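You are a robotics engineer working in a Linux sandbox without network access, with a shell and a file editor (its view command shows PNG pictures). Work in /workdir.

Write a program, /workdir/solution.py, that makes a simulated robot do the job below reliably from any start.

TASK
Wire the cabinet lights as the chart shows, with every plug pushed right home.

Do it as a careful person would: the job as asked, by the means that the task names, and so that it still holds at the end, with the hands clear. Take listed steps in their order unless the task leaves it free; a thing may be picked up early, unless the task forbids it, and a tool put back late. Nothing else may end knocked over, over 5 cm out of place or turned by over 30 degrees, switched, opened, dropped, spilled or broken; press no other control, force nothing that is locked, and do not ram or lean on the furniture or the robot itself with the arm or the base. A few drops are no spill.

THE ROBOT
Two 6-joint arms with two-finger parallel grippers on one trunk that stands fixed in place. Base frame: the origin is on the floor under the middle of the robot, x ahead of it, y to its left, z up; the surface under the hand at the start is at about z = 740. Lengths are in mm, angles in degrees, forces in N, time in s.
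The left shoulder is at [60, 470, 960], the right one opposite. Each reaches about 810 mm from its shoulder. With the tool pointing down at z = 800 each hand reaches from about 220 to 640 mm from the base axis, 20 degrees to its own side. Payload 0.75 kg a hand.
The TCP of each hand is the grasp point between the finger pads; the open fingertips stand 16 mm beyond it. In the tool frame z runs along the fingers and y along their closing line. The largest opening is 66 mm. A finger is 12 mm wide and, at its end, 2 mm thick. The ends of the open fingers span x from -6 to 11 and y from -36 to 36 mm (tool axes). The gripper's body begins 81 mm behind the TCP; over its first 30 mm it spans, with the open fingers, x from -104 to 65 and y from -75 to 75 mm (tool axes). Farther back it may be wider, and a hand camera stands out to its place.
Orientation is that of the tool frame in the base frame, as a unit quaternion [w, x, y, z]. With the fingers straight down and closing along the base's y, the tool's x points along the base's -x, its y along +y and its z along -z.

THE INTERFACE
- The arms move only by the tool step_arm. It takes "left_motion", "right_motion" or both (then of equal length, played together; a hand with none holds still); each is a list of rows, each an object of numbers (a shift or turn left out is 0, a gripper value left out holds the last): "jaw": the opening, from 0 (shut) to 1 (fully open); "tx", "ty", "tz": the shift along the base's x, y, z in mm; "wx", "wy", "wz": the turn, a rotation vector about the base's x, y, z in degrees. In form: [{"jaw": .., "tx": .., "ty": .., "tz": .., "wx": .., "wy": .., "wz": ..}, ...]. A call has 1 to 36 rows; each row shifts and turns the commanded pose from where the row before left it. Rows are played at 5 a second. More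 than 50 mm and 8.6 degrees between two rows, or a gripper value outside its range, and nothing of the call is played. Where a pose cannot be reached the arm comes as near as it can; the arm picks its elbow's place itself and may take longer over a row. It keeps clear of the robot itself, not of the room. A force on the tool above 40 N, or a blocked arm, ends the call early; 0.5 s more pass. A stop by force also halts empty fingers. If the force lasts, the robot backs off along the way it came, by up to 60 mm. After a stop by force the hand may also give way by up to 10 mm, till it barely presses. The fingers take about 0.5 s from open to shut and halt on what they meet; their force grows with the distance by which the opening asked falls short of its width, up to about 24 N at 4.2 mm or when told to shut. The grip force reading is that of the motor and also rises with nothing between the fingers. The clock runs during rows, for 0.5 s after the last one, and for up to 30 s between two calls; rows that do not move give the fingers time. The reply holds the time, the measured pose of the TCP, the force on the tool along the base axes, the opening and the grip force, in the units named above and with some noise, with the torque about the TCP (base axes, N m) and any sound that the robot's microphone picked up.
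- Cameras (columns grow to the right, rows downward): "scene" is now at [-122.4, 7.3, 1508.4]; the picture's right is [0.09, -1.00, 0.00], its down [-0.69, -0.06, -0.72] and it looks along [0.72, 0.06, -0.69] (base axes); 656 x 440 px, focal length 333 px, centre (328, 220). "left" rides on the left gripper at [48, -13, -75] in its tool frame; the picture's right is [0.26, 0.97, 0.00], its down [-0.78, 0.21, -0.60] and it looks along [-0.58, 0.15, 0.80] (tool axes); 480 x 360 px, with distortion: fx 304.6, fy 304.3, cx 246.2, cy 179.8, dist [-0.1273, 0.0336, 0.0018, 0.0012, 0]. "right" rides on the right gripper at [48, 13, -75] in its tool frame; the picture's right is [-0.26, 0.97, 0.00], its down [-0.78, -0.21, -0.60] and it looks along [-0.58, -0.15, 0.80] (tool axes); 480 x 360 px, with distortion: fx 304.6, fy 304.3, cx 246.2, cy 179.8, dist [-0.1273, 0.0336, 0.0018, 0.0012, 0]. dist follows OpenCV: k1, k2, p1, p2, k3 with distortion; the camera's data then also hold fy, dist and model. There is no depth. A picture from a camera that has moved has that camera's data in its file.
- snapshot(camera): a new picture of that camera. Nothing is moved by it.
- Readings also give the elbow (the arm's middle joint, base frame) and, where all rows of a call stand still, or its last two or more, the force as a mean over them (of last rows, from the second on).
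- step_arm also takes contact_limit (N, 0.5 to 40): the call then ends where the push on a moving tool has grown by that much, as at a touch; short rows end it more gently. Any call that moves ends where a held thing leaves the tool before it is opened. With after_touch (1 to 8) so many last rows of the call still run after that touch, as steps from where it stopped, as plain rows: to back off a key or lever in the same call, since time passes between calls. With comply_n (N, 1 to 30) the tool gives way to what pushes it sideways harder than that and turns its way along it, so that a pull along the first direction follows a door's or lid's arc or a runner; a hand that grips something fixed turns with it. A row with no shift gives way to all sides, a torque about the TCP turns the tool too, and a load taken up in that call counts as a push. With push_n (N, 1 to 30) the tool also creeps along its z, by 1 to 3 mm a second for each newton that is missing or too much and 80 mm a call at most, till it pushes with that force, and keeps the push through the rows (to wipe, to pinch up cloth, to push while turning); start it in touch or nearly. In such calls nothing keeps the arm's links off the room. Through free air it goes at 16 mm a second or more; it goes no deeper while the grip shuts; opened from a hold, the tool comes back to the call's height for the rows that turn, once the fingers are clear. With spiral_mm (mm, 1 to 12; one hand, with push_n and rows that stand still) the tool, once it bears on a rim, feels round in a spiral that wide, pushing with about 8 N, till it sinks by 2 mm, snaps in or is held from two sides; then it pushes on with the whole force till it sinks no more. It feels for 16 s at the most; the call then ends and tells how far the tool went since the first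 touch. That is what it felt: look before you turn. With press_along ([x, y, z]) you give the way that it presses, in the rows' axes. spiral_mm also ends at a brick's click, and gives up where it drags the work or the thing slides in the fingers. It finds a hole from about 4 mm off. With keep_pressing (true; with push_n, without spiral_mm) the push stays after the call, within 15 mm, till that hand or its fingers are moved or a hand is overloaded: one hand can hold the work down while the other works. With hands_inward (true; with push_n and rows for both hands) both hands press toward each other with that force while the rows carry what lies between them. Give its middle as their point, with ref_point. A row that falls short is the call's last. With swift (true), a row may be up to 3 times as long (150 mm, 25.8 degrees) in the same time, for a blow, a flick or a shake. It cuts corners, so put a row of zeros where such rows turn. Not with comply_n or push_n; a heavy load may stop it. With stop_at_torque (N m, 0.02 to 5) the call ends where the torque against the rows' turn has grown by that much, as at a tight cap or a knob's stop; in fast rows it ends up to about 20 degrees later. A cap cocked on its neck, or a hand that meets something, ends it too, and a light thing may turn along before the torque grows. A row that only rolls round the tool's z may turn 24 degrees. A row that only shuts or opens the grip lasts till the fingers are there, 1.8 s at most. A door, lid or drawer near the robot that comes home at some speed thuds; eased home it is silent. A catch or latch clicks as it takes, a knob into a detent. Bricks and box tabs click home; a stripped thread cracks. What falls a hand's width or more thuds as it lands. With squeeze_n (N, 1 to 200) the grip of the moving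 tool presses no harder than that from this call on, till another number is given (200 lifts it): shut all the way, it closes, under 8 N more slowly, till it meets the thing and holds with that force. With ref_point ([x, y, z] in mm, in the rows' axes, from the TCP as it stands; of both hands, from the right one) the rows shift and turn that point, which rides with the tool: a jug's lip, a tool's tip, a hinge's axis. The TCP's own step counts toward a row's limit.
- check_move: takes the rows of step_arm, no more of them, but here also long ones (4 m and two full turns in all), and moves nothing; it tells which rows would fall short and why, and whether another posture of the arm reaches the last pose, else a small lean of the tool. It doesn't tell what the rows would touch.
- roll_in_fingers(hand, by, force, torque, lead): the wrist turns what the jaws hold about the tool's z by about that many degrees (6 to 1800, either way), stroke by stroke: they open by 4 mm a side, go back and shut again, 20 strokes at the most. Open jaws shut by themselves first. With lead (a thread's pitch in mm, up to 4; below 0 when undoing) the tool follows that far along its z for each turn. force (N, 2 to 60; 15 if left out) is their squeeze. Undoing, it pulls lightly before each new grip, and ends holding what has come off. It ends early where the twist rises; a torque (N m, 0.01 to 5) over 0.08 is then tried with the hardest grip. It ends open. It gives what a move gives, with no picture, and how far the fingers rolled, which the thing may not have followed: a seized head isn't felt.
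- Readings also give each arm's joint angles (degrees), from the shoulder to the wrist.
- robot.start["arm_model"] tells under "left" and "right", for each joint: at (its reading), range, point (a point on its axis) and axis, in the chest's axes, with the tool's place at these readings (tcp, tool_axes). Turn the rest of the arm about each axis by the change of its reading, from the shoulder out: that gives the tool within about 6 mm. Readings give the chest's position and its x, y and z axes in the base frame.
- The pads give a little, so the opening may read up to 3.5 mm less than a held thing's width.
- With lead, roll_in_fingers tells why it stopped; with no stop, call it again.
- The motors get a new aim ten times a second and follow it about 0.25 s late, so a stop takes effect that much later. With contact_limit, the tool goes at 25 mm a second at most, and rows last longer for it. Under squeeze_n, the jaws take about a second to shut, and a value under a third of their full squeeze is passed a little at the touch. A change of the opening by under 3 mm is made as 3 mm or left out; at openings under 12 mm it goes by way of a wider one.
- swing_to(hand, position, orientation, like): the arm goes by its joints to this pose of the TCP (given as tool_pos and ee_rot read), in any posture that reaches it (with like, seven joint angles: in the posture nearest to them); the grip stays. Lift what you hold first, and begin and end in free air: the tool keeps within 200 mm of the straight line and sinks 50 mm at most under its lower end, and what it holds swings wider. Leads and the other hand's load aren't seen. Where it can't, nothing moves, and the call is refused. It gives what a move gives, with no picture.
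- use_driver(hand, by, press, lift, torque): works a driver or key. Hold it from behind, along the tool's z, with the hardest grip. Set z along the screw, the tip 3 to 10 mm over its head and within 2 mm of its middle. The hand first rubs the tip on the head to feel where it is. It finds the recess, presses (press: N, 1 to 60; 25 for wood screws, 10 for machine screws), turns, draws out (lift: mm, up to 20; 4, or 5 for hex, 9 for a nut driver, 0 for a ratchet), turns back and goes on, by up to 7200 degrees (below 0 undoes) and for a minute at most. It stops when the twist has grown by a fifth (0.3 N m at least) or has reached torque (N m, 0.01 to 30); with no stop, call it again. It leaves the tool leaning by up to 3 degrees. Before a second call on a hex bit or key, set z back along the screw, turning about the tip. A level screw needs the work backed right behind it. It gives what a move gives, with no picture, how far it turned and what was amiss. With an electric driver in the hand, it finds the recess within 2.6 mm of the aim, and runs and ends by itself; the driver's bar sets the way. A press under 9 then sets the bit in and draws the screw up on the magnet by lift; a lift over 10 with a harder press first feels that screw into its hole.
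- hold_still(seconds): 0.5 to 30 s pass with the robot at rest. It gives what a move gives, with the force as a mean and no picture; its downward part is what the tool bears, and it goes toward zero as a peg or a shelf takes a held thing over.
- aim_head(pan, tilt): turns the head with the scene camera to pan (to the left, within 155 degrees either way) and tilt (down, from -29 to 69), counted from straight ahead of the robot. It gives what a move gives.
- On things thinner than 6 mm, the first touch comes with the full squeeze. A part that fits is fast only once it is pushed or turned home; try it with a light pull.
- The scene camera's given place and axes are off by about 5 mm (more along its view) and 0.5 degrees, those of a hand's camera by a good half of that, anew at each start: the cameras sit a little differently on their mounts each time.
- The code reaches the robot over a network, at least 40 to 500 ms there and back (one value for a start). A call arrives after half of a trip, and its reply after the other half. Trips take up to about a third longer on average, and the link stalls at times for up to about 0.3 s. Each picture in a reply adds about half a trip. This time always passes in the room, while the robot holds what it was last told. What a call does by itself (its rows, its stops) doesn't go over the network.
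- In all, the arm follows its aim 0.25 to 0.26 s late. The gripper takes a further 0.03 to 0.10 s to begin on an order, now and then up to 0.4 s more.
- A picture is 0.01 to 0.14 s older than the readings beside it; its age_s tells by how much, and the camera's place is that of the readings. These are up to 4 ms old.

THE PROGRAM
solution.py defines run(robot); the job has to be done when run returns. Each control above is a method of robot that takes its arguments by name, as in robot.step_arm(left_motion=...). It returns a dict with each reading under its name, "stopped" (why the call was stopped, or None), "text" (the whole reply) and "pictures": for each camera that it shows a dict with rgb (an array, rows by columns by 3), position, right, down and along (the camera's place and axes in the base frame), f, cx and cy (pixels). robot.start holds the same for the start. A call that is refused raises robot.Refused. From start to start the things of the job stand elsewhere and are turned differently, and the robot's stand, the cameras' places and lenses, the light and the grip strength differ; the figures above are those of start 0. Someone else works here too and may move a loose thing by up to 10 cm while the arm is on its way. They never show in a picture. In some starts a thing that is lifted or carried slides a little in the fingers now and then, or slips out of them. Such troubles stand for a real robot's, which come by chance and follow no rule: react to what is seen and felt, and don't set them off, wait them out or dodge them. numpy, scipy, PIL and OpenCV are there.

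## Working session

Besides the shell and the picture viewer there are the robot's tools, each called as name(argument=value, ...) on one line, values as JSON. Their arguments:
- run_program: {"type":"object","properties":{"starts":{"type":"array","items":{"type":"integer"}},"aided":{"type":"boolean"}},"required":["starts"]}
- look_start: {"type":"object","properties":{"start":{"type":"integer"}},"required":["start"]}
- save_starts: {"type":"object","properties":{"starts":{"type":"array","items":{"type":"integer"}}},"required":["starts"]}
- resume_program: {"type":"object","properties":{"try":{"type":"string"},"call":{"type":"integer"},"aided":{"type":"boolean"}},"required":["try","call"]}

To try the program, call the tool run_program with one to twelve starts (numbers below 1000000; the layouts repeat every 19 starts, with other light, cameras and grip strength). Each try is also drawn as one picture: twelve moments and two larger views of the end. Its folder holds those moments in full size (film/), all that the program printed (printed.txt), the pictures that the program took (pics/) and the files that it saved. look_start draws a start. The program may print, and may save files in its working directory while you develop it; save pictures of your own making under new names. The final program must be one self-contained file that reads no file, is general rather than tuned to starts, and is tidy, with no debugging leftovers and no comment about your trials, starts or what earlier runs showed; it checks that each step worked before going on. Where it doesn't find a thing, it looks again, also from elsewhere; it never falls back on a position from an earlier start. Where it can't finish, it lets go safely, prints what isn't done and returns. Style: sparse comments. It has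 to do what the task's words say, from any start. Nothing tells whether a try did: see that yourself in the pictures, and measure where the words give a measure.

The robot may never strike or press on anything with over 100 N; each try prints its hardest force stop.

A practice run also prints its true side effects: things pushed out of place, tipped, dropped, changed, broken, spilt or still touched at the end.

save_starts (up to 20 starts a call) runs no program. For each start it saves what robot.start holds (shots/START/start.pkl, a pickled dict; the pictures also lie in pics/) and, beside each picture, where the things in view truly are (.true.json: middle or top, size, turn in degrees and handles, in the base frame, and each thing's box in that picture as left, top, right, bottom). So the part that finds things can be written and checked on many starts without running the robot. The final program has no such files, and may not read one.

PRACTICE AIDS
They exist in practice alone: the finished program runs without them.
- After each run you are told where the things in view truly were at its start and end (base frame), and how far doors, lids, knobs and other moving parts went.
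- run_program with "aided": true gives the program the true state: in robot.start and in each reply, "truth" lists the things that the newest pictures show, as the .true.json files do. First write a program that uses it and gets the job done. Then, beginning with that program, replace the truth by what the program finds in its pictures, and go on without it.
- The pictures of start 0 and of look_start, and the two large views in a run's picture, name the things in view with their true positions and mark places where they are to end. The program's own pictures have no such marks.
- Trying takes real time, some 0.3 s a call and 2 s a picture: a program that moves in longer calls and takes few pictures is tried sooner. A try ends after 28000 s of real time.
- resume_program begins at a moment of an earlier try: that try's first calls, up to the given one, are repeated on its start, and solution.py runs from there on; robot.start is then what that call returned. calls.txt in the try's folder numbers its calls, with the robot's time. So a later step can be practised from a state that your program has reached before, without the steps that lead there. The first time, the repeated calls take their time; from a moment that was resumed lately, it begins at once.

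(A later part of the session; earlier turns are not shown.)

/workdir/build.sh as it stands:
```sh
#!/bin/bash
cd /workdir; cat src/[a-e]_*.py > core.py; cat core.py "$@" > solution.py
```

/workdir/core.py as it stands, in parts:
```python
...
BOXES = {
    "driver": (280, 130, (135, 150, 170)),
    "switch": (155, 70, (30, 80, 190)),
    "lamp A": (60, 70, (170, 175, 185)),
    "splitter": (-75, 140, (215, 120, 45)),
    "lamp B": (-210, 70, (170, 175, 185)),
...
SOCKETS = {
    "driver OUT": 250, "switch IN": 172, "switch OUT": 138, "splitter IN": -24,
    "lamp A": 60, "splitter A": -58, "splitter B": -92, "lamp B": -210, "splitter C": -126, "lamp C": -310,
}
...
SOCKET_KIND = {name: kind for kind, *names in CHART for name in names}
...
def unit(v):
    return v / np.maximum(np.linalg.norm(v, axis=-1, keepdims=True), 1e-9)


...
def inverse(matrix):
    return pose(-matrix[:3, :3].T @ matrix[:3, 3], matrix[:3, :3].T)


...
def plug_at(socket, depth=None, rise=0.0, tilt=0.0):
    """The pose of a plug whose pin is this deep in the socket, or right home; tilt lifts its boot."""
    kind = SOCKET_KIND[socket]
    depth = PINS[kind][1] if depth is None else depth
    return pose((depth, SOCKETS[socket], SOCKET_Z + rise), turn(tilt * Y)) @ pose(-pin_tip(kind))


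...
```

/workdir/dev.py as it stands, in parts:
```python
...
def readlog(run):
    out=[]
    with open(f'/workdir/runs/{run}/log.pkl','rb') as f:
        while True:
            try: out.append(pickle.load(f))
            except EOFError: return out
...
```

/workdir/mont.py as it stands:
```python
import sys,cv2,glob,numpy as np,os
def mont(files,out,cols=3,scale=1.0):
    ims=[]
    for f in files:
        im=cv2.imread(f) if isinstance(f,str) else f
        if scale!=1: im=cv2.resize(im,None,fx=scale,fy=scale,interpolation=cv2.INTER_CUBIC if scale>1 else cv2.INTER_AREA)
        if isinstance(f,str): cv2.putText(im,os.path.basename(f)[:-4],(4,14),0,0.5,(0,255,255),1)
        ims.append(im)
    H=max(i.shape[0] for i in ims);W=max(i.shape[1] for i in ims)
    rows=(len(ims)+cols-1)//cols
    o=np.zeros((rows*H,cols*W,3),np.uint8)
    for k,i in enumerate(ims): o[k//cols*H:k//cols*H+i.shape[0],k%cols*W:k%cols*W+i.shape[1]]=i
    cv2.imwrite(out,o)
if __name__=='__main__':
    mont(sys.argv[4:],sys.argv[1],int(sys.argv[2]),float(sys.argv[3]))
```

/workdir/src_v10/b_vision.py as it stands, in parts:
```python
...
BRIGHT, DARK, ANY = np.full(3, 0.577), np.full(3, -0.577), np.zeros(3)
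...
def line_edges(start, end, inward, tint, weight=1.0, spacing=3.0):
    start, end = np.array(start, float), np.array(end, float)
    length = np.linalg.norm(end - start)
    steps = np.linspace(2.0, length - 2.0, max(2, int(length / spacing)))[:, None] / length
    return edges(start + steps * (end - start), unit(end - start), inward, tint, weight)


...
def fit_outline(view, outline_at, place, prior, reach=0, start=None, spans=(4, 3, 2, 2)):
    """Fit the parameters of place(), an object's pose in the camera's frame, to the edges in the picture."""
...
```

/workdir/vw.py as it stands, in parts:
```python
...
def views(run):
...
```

resume_program(try="026_start158", call=653, aided=true)

```text
start 158: the program ran to its end; ended at 1109 s after 62 calls; force stops 1, the hardest at 40 N; side effects: none; picture: runs/036_start158/film.png
truly, at the start (base frame, mm): black lead middle [502.0, 263.0, 761.0]; black plug middle [601.0, 304.0, 764.0], turned -90.0 degrees; black plug middle [601.0, 224.0, 764.0], turned -90.0 degrees; black lead middle [503.0, 118.0, 761.0]; black plug middle [601.0, 159.0, 764.0], turned -90.0 degrees; black plug middle [602.0, 79.0, 764.0], turned -90.0 degrees; white lead middle [503.0, -27.0, 761.0]; white plug middle [594.0, 14.0, 764.0], turned -90.0 degrees; white lead middle [504.0, -172.0, 761.0]; white lead middle [505.0, -317.0, 761.0]; light panel middle [443.0, -27.0, 762.0], turned -90.0 degrees; rubber mallet middle [640.0, -623.0, 889.0], turned 90.0 degrees
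truly, at the end (base frame, mm): black lead middle [342.0, 181.0, 789.0]; black plug middle [377.0, 232.0, 771.0], turned 90.0 degrees; black plug middle [378.0, 154.0, 771.0], turned -89.0 degrees; black lead middle [366.0, 34.0, 779.0]; black plug middle [378.0, 120.0, 771.0], turned 90.0 degrees; black plug middle [380.0, -42.0, 771.0], turned -89.0 degrees; white lead middle [337.0, -33.0, 783.0]; white plug middle [372.0, 42.0, 771.0], turned -89.0 degrees; white plug middle [372.0, -76.0, 771.0], turned -89.0 degrees; white lead middle [373.0, -156.0, 782.0]; white plug middle [373.0, -110.0, 771.0], turned -90.0 degrees; white plug middle [374.0, -228.0, 771.0], turned 90.0 degrees; white lead middle [290.0, -239.0, 763.0]; white plug middle [373.0, -144.0, 771.0], turned -89.0 degrees; white plug middle [374.0, -327.0, 771.0], turned -90.0 degrees; orange t-shirt middle [488.0, 498.0, 784.0], its own corners (two of the hem, then the upper outer ends) [[480.0, 592.0, 743.0], [506.0, 488.0, 742.0], [359.0, 579.0, 752.0], [547.0, 567.0, 741.0]], the middle of its top edge [456.0, 388.0, 745.0], 12% lying open
truly, parts that move: second rail dowel slides from 0 (shut) to 14 (open) mm: 0 at the start, 0 to 0 on the way, 0 at the end
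['splitter A']
[]
```

resume_program(try="023_start150", call=746, aided=true)

```text
start 150: the program ran to its end; ended at 1417 s after 81 calls; force stops 0; side effects: none; picture: runs/037_start150/film.png
truly, at the start (base frame, mm): black lead middle [513.0, 450.0, 761.0]; black plug middle [612.0, 490.0, 764.0], turned -90.0 degrees; black plug middle [612.0, 410.0, 764.0], turned -90.0 degrees; black lead middle [513.0, 305.0, 761.0]; black plug middle [612.0, 345.0, 764.0], turned -90.0 degrees; black plug middle [612.0, 265.0, 764.0], turned -90.0 degrees; white lead middle [513.0, 160.0, 761.0]; white plug middle [604.0, 120.0, 764.0], turned -90.0 degrees; white lead middle [513.0, 15.0, 761.0]; white lead middle [513.0, -130.0, 761.0]; white plug middle [604.0, -90.0, 764.0], turned -90.0 degrees; white plug middle [604.0, -170.0, 764.0], turned -90.0 degrees; light panel middle [453.0, 160.0, 762.0], turned -90.0 degrees; orange t-shirt middle [488.0, 698.0, 784.0], its own corners (two of the hem, then the upper outer ends) [[480.0, 792.0, 743.0], [506.0, 688.0, 742.0], [359.0, 779.0, 752.0], [547.0, 767.0, 741.0]], the middle of its top edge [456.0, 588.0, 745.0], 12% lying open; rubber mallet middle [640.0, -423.0, 889.0], turned 90.0 degrees; third rail dowel middle [805.0, -530.0, 911.0], slid to 0.0 (shut 0.0, open 14.0)
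truly, at the end (base frame, mm): black lead middle [355.0, 372.0, 790.0]; black plug middle [390.0, 422.0, 771.0], turned 90.0 degrees; black plug middle [389.0, 344.0, 771.0], turned -90.0 degrees; black lead middle [295.0, 232.0, 763.0]; black plug middle [389.0, 310.0, 771.0], turned -90.0 degrees; black plug middle [389.0, 148.0, 771.0], turned -90.0 degrees; white lead middle [380.0, 154.0, 779.0]; white plug middle [382.0, 232.0, 771.0], turned 90.0 degrees; white plug middle [380.0, 114.0, 771.0], turned -90.0 degrees; white lead middle [343.0, 37.0, 770.0]; white plug middle [381.0, 80.0, 771.0], turned -90.0 degrees; white plug middle [381.0, -38.0, 771.0], turned -96.0 degrees; white lead middle [300.0, -57.0, 763.0]; white plug middle [380.0, 46.0, 771.0], turned -91.0 degrees; white plug middle [380.0, -138.0, 771.0], turned -91.0 degrees; rubber mallet middle [640.0, -423.0, 889.0], turned 90.0 degrees
truly, parts that move: third rail dowel slides from 0 (shut) to 14 (open) mm: 0 at the start, 0 to 0 on the way, 0 at the end
['splitter B']
[]
```

```bash
cd /workdir; for r in 034_start161 035_start166 036_start158 037_start150; do echo == $r; grep -E "depth (switch|driver|splitter IN)|!!|HOME|NOSNAP|TROUBLE|start_over" runs/$r/trace.txt | cut -c1-110 | sed -E 's/([0-9]\.[0-9])[0-9]+/\1/' | tr '\n' ';'; echo; done; python - <<'E'
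from dev import readlog
import cv2,numpy as np,re
from mont import mont
ims=[]
for run,base in (('034_start161',621),('033_start161',621),('035_start166',663),('037_start150',746)):
    L=readlog(run)
    ns=[int(l[1:].split()[0]) for l in open(f'runs/{run}/trace.txt') if 'depth switch IN' in l][-1:]
    for n in ns:
        p=list(L[n-base][2]['pictures'].values())[0]['rgb'][:,:,::-1].copy()
        im=cv2.resize(p[:220,80:440],None,fx=2.2,fy=2.2,interpolation=cv2.INTER_CUBIC);im=(255*(im/255.)**0.6).astype(np.uint8);cv2.putText(im,f'{run} {n}',(4,14),0,0.5,(0,255,255),1);ims.append(im)
mont(ims,'v/a.png',2)
E
```

```text
== 034_start161
[641 1095]    !! right heard: pop;[643 1098] NOSNAP -1;[646 1102] start_over done;[675 1132]    !! right heard: snap;[678 1135] HOME lamp B roll 0.0;[683 1146] depth splitter IN 30.4;[686 1154] depth switch OUT 30.0;[688 1156] depth switch IN 30.0;[688 1156] depth driver OUT 29.1;[693 1164] depth splitter IN 30.3;[696 1172] depth switch OUT 30.0;[698 1174] depth switch IN 30.0;[698 1174] depth driver OUT 29.0;
== 035_start166
[686 1058]    !! right heard: pop;[687 1059] NOSNAP -1;[690 1062] start_over done;[716 1088]    !! right heard: snap;[718 1089] HOME lamp B roll 0.0;[723 1100] depth splitter IN 29.2;[725 1102] depth switch OUT 30.0;[727 1104] depth switch IN 30.0;[727 1104] depth driver OUT 29.4;[733 1117] depth splitter IN 29.2;[735 1120] depth switch OUT 30.0;[737 1122] depth switch IN 30.0;[737 1122] depth driver OUT 29.4;
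== 036_start158
[682 1055]    !! right heard: pop;[684 1058] NOSNAP -1;[685 1058] start_over done;[693 1070]    !! right heard: snap;[697 1074] HOME splitter A roll 0.0;[699 1078] depth splitter IN 30.0;[702 1085] depth switch OUT 30.0;[704 1088] depth switch IN 30.0;[704 1088] depth driver OUT 29.5;[709 1096] depth splitter IN 30.0;[712 1103] depth switch OUT 30.0;[714 1105] depth switch IN 30.0;[714 1105] depth driver OUT 29.5;
== 037_start150
[772 1337]    !! left heard: pop;[775 1342] NOSNAP -1;[778 1346] start_over done;[806 1379]    !! left heard: snap;[809 1382] HOME splitter B roll -0.0;[811 1386] depth splitter IN 30.2;[814 1394] depth switch OUT 30.0;[816 1396] depth switch IN 30.0;[816 1396] depth driver OUT 29.4;[822 1410] depth splitter IN 30.2;[824 1412] depth switch OUT 30.0;[826 1415] depth switch IN 30.0;[826 1415] depth driver OUT 29.7;
```

View /workdir/v/a.png

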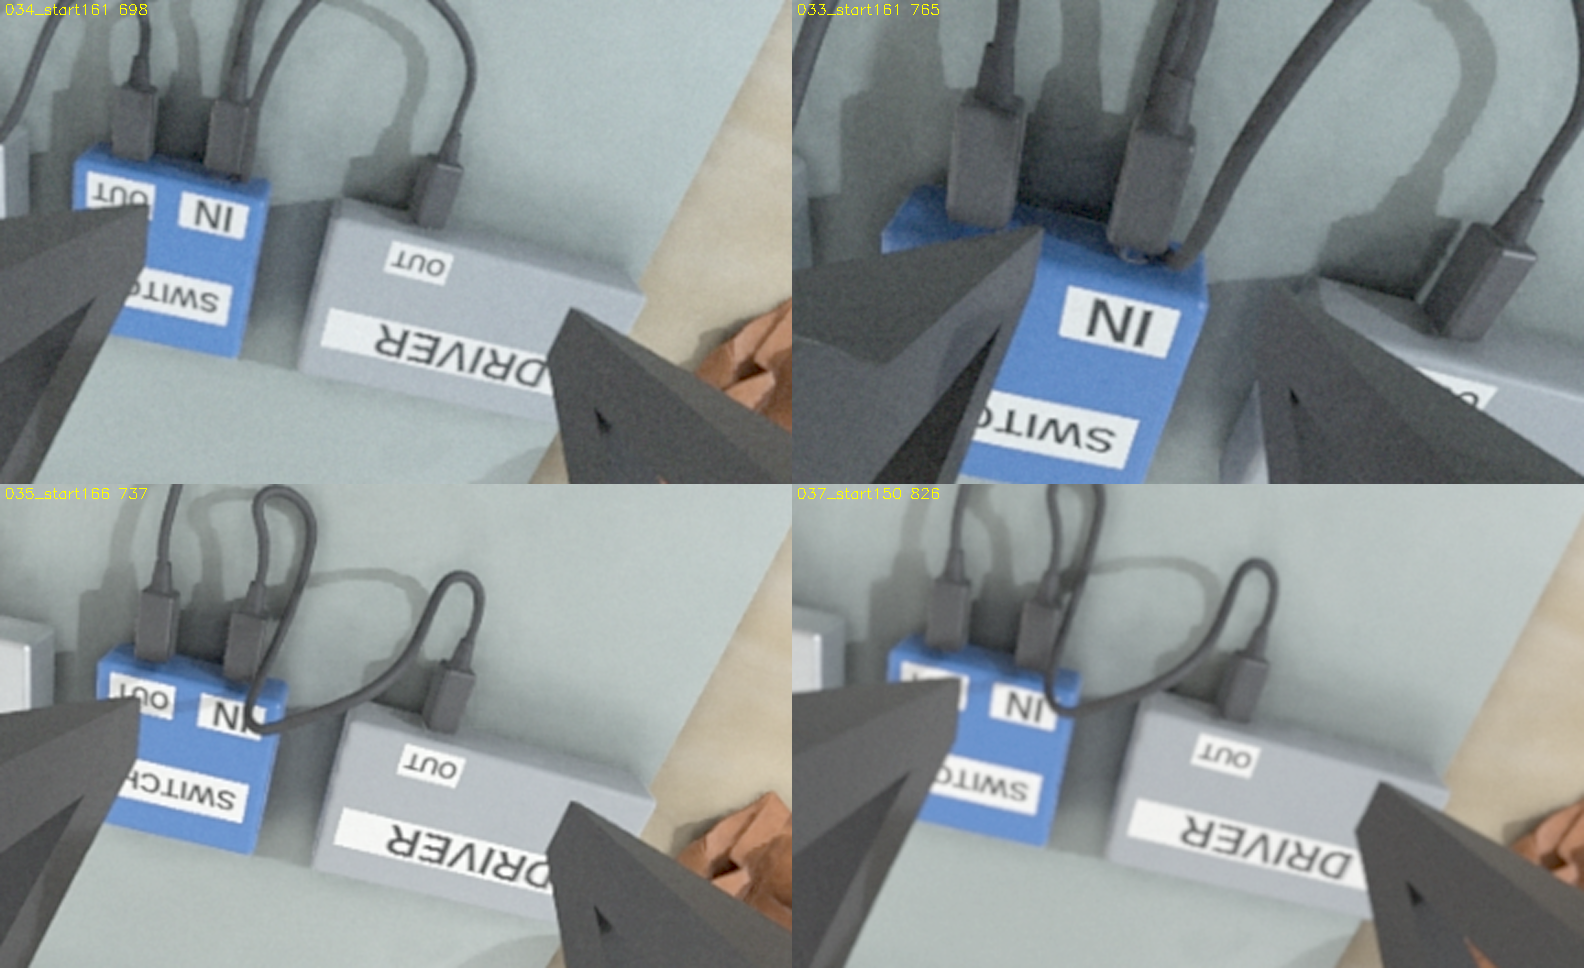

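```bash
cd /workdir && grep -n "^DARK\|^ANY\|DARK,\|ANY =" src/b_vision.py | head; sed -n '/^def edges/,/^def edge_normals/p;/^def edge_resp/,/^def /p;/^def find_edges/,/^def /p' src/b_vision.py | head -90
```

```text
48:BRIGHT, DARK, ANY = np.full(3, 0.577), np.full(3, -0.577), np.zeros(3)
241:                   line_edges(heel, toe, side * Y, DARK, spacing=1.8)]
289:PLUG_TINT = {"black": DARK, "white": unit(np.array([1.0, 0.2, 0.4]))}
def edges(points, tangents, inwards, tint, weight=1.0):
    points = np.asarray(points, float)
    spread = [np.broadcast_to(np.asarray(part, float), points.shape) for part in (tangents, inwards, tint)]
    return Edges(points, *spread, np.full(len(points), weight))


def joined(groups):
    return Edges(*[np.concatenate(parts) for parts in zip(*groups)])


def subset(outline, keep):
    return Edges(*[part[keep] for part in outline])


def line_edges(start, end, inward, tint, weight=1.0, spacing=3.0):
    start, end = np.array(start, float), np.array(end, float)
    length = np.linalg.norm(end - start)
    steps = np.linspace(2.0, length - 2.0, max(2, int(length / spacing)))[:, None] / length
    return edges(start + steps * (end - start), unit(end - start), inward, tint, weight)


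def ring_edges(middle, radius, first, second, count, tint, weight=1.0):
    angles = np.linspace(0, 2 * np.pi, count, endpoint=False)[:, None]
    outward = np.cos(angles) * first + np.sin(angles) * second
    return edges(middle + radius * outward, np.cross(np.cross(first, second), outward), -outward, tint, weight)


def edge_normals(view, outline, placed):
def find_edges(view, outline, pixels, normals, span):
    offsets, steps = edge_steps(view, outline, pixels, normals, span + 0.5)
    best = np.argmax(np.sqrt(np.maximum(steps, 0)) * (1 - 0.3 * (offsets / span) ** 2), axis=1)
    best = np.clip(best, 1, len(offsets) - 2)
    rows = np.arange(len(best))
    before, peak, after = (steps[rows, best + k] for k in (-1, 0, 1))
    bend = np.minimum(before - 2 * peak + after, -1e-6)
    found = offsets[best] + 0.5 * np.clip(0.5 * (before - after) / bend, -2, 2)
    return found, np.where((before > 0) & (after > 0), np.clip((peak - 6) / 20, 0, 1), 0.0)


def best_shift(view, outline, pixels, normals, reach):
```

```bash
cd /workdir && sed -n '/^def edge_steps/,/^def /p;/^PLUG_LOOKS/,/^$/p' src/b_vision.py | head -30; cat > dep6.py <<'E'
import sys,vw
from vw import *
from multiprocessing import Pool
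def front(v,so,tint,z=5.9,x=12.6):
    out=line_edges((x,-6.5,z),(x,6.5,z),-X,tint,spacing=0.8)
    f=fit_outline(v,lambda _:out,lambda s:inverse(v.camera)@plug_at(so,29+s[0]),np.eye(1)*9,0,spans=(6,4,3,2))
    return f.values[0]-1,f.share
def job(run):
    R=[]
    base={'033':621,'034':621,'035':663,'036':653,'037':746}.get(run[:3],0)
    if base:
        rl=vw.readlog;vw.readlog=lambda r:[('x',{},{})]*base+rl(r)
    V=[w for w in views(run) if w[1]=='depth' and SOCKET_KIND[w[2]]=='black']
    if base: vw.readlog=rl
    for n,tag,so,r,v in (V if base else V[-4:]):
        v=v();col=np.array([c for m,w,c in BOXES.values() if abs(SOCKETS[so]-m)<w/2][0],float)
        R.append(([*front(v,so,ANY),*front(v,so,-unit(col)),*front(v,so,unit(col.mean()*0.6-col)),*front(v,so,unit(col.mean()*0.9-col))],run,so,n))
    return R
R=sum(Pool(4).map(job,sys.argv[1:],1),[])
for j in range(4):
    d=np.array([x[0][2*j] for x in R]);print(j,len(d),np.histogram(d,np.r_[-20,np.arange(-4,2.1,0.5),20])[0])
for x in sorted(R,key=lambda x:x[0][4])[:14]: print(np.array(x[0]),*x[1:])
print()
for x in R:
    if x[1][9:]=='161' and x[2]=='switch IN': print(np.array(x[0]),*x[1:])
E
time python dep6.py $(ls runs | grep -E '^0(2[236]|3[134567])')
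```

```text
def edge_steps(view, outline, pixels, normals, span):
    """The colour step at each offset along each normal."""
    offsets = np.arange(-span - 1, span + 1.01, 0.5)
    across = np.column_stack([-normals[:, 1], normals[:, 0]])[:, None]
    line = pixels[:, None] + offsets[None, :, None] * normals[:, None]
    profile = sum(sample(view.rgb, line + side * across) for side in (-1, 0, 1)) / 3
    step = profile[:, 4:] - profile[:, :-4]
    steps = np.where(outline.tint.any(1)[:, None], (step * outline.tint[:, None]).sum(2), np.linalg.norm(step, axis=2))
    seen = view.shows(line)
    return offsets[2:-2], np.where(seen[:, 4:] & seen[:, :-4], steps, 0.0)


def find_edges(view, outline, pixels, normals, span):
PLUG_LOOKS = {"black": (25.2, 12.3, 1.4, 3.15, 43.0), "white": (25.8, 13.0, 1.95, 1.6, 26.5)}

0 205 [  0   0   0   1   0   3   2   3   0  35   1   0   0 160]
1 205 [  0   0   0   0   0   2   1   6   0  34   0   0   0 162]
2 205 [  0   0   0   0   0   2   0   7   2  47   2   0   0 145]
3 205 [ 0  0  0  0  0  1  0  9 24 79  5  0  0 87]
[-1.9   0.21 -1.9   0.21 -1.91  0.2  -1.95  0.12] 033_start161 driver OUT 765
[-1.77  0.12 -1.74  0.08 -1.56  0.01 -1.    0.  ] 022_start118 switch OUT 697
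[-0.93  0.03 -1.    0.   -1.    0.   -1.    0.  ] 022_start118 switch IN 697
[-1.  0. -1.  0. -1.  0. -1.  0.] 022_start130 splitter IN 736
[-1.43  0.01 -1.    0.   -1.    0.   -1.    0.  ] 036_start158 splitter IN 699
[-2.74  0.07 -1.    0.   -1.    0.   -1.    0.  ] 037_start150 splitter IN 811
[-1.06  0.54 -1.1   0.52 -0.98  0.61 -0.62  0.55] 023_start143 splitter IN 887
[ 3.86  1.    3.84  1.   -0.63  1.   -0.66  1.  ] 035_start166 splitter IN 723
[-1.9   0.31 -0.86  0.25 -0.55  0.25  2.92  0.64] 026_start154 splitter IN 746
[ 3.58  1.    3.57  1.   -0.48  1.   -0.49  1.  ] 035_start166 splitter IN 733
[-0.79  0.33 -0.78  0.42 -0.39  0.44 -0.31  0.39] 033_start161 switch IN 765
[0.08 1.   0.08 1.   0.08 1.   0.07 1.  ] 022_start130 driver OUT 741
[3.42 1.   3.4  1.   0.1  1.   0.02 1.  ] 023_start144 splitter IN 643
[0.12 1.   0.12 1.   0.11 1.   0.07 1.  ] 022_start132 splitter IN 798

[7.1  1.   3.51 1.   3.43 1.   3.22 0.87] 026_start161 switch IN 629
[3.3  1.   3.26 1.   3.18 1.   2.94 1.  ] 033_start161 switch IN 671
[6.94 1.   3.28 1.   3.2  1.   2.99 1.  ] 033_start161 switch IN 750
[3.32 1.   3.3  1.   3.23 1.   3.07 0.99] 033_start161 switch IN 760
[-0.79  0.33 -0.78  0.42 -0.39  0.44 -0.31  0.39] 033_start161 switch IN 765
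[6.95 1.   3.32 1.   3.26 1.   3.13 1.  ] 034_start161 switch IN 688
[6.91 1.   3.38 1.   3.31 1.   3.15 1.  ] 034_start161 switch IN 698
real	0m6.463s
user	0m8.279s
sys	0m3.365s
```

```bash
cd /workdir && ./build.sh && python unused.py | tail -1 && rm -rf src_v11 && cp -r src src_v11 && diff -r src_v10 src -x __pycache__; md5sum solution.py; python -c "import solution"; grep -c "devhook\|pickle\|open(" solution.py
```

```text
1727 138
diff -r -x __pycache__ src_v10/c_arm.py src/c_arm.py
37,38c37,39
<         # popped: some plug other than the one being shoved was heard to come loose.
<         self.snapped = self.popped = self.overloaded = False
---
>         self.snapped = self.overloaded = False
>         # How often some plug other than the one being shoved was heard to come loose.
>         self.pops = 0
105c106
<         self.popped |= "pop" in text
---
>         self.pops += "pop" in text
174c175
<         sways, popped = [0, 7, 7, -7, -7, 7, 0], self.popped
---
>         sways, pops = [0, 7, 7, -7, -7, 7, 0], self.pops
187c188
<         self.slack, self.popped = np.zeros(6), popped
---
>         self.slack, self.pops = np.zeros(6), pops
diff -r -x __pycache__ src_v10/e_task.py src/e_task.py
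7a8,9
> # How far from the bottom of its socket a plug may seem to be and count as right home.
> HOME_PLAY = 1.5
151c153
<     """How deep the view shows a plug to be in this socket, or None. Only a clear outline gainsays a latched one."""
---
>     """How deep the view shows a plug to be in this socket, or None. A latched one is known to be near the bottom."""
159c161,162
<         return depths[0]
---
>         plug, share = fit_plug(view, kind, plug_at(socket, depths[1]), (2, 0.5, 0.5, 0, 1, 0.5), 0)
>         return carry(plug, pin_tip(kind))[0] if share > 0.25 else depths[0]
263c266,267
<         self.filled, self.home = set(), set()
---
>         # The sockets that hold a plug; those whose plug has snapped in, with the pops heard by then; those seen right home.
>         self.filled, self.snapped, self.home = set(), {}, set()
622c626
<         """With the panel held, push until the plug snaps home; tells whether it has. A fresh grip unjams it."""
---
>         """With the panel held, push until the plug snaps in; tells whether it has. A fresh grip unjams it."""
638c642
<                 self.home.add(socket)
---
>                 self.snapped[socket] = self.pops()
641c645
<                 self.filled.remove(socket)
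---
>                 self.vacate(socket)
652c656
<             self.filled.remove(socket)
---
>             self.vacate(socket)
685,687c689,694
<     def is_latched(self, socket):
<         """A plug that has snapped home leaves only with a pop."""
<         return socket in self.home and not any(arm.popped for arm in self.arms)
---
>     def vacate(self, socket):
>         self.filled.remove(socket)
>         self.snapped.pop(socket, None)
> 
>     def pops(self):
>         return sum(arm.pops for arm in self.arms)
689,690c696,701
<     def shows_home(self, socket, depth):
<         return socket in self.home and (depth or 0) > PINS[SOCKET_KIND[socket]][1] - (5 if self.is_latched(socket) else 2.5)
---
>     def check(self, view, socket):
>         """Note whether a plug is right home, and tell its depth. One that has snapped in leaves only with a pop."""
>         depth = depth_in(view, socket, self.snapped.get(socket) == self.pops())
>         if socket in self.snapped and (depth or 0) > PINS[SOCKET_KIND[socket]][1] - HOME_PLAY:
>             self.home.add(socket)
>         return depth
693c704
<         """Look at a plug from close by; unless it has snapped home and still is, grip it afresh and push again."""
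---
>         """Look at a plug from close by; unless it shows as right home, grip it afresh and seat it."""
701c712
<             depth = depth_in(view, socket, self.is_latched(socket))
---
>             depth = self.check(view, socket)
704c715
<         if self.shows_home(socket, depth):
---
>         if socket in self.home:
706,707c717,719
<         self.home.discard(socket)
<         self.filled.remove(socket)
---
>         # A cable pinched between plug and box lets the plug snap in, yet keeps it off the bottom.
>         pinching = socket in self.snapped
>         self.vacate(socket)
715c727
<         self.reseat(socket)
---
>         self.reseat(socket, pinching)
717,718c729,730
<     def reseat(self, socket):
<         """Push home a gripped plug that is in its socket already; if it will not snap, draw it out and begin again."""
---
>     def reseat(self, socket, pinching=False):
>         """Push home a gripped plug that is in its socket already; if it cannot get there, draw it out and begin again."""
723c735
<         if not self.push_home(socket):
---
>         if pinching or not self.push_home(socket):
730c742
<         pending = sorted(self.filled, key=SOCKETS.get)
---
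>         pending, self.home = sorted(self.filled, key=SOCKETS.get), set()
732c744
<             group = [socket for socket in pending if SOCKETS[socket] < SOCKETS[pending[0]] + 130]
---
>             group = [socket for socket in pending if SOCKETS[socket] < SOCKETS[pending[0]] + 110]
736c748,749
<                 if not self.shows_home(socket, depth_in(view, socket, self.is_latched(socket))):
---
>                 self.check(view, socket)
>                 if socket not in self.home:
773c786
<             unsure = [name for name in ends if name in self.filled - self.home and secured.count(name) < 2]
---
>             unsure = [name for name in ends if name in self.filled - self.snapped.keys() and secured.count(name) < 2]
789c802
<         for _ in range(3):
---
>         for _ in range(4):
806c819
<     print("Not plugged home: " + ", ".join(missing) if missing else "All plugs are home.")
---
>     print("Not seen to be right home: " + ", ".join(missing) if missing else "All plugs are home.")
1d6163708082897fe7010e30bcc8ebc8  solution.py
0
```

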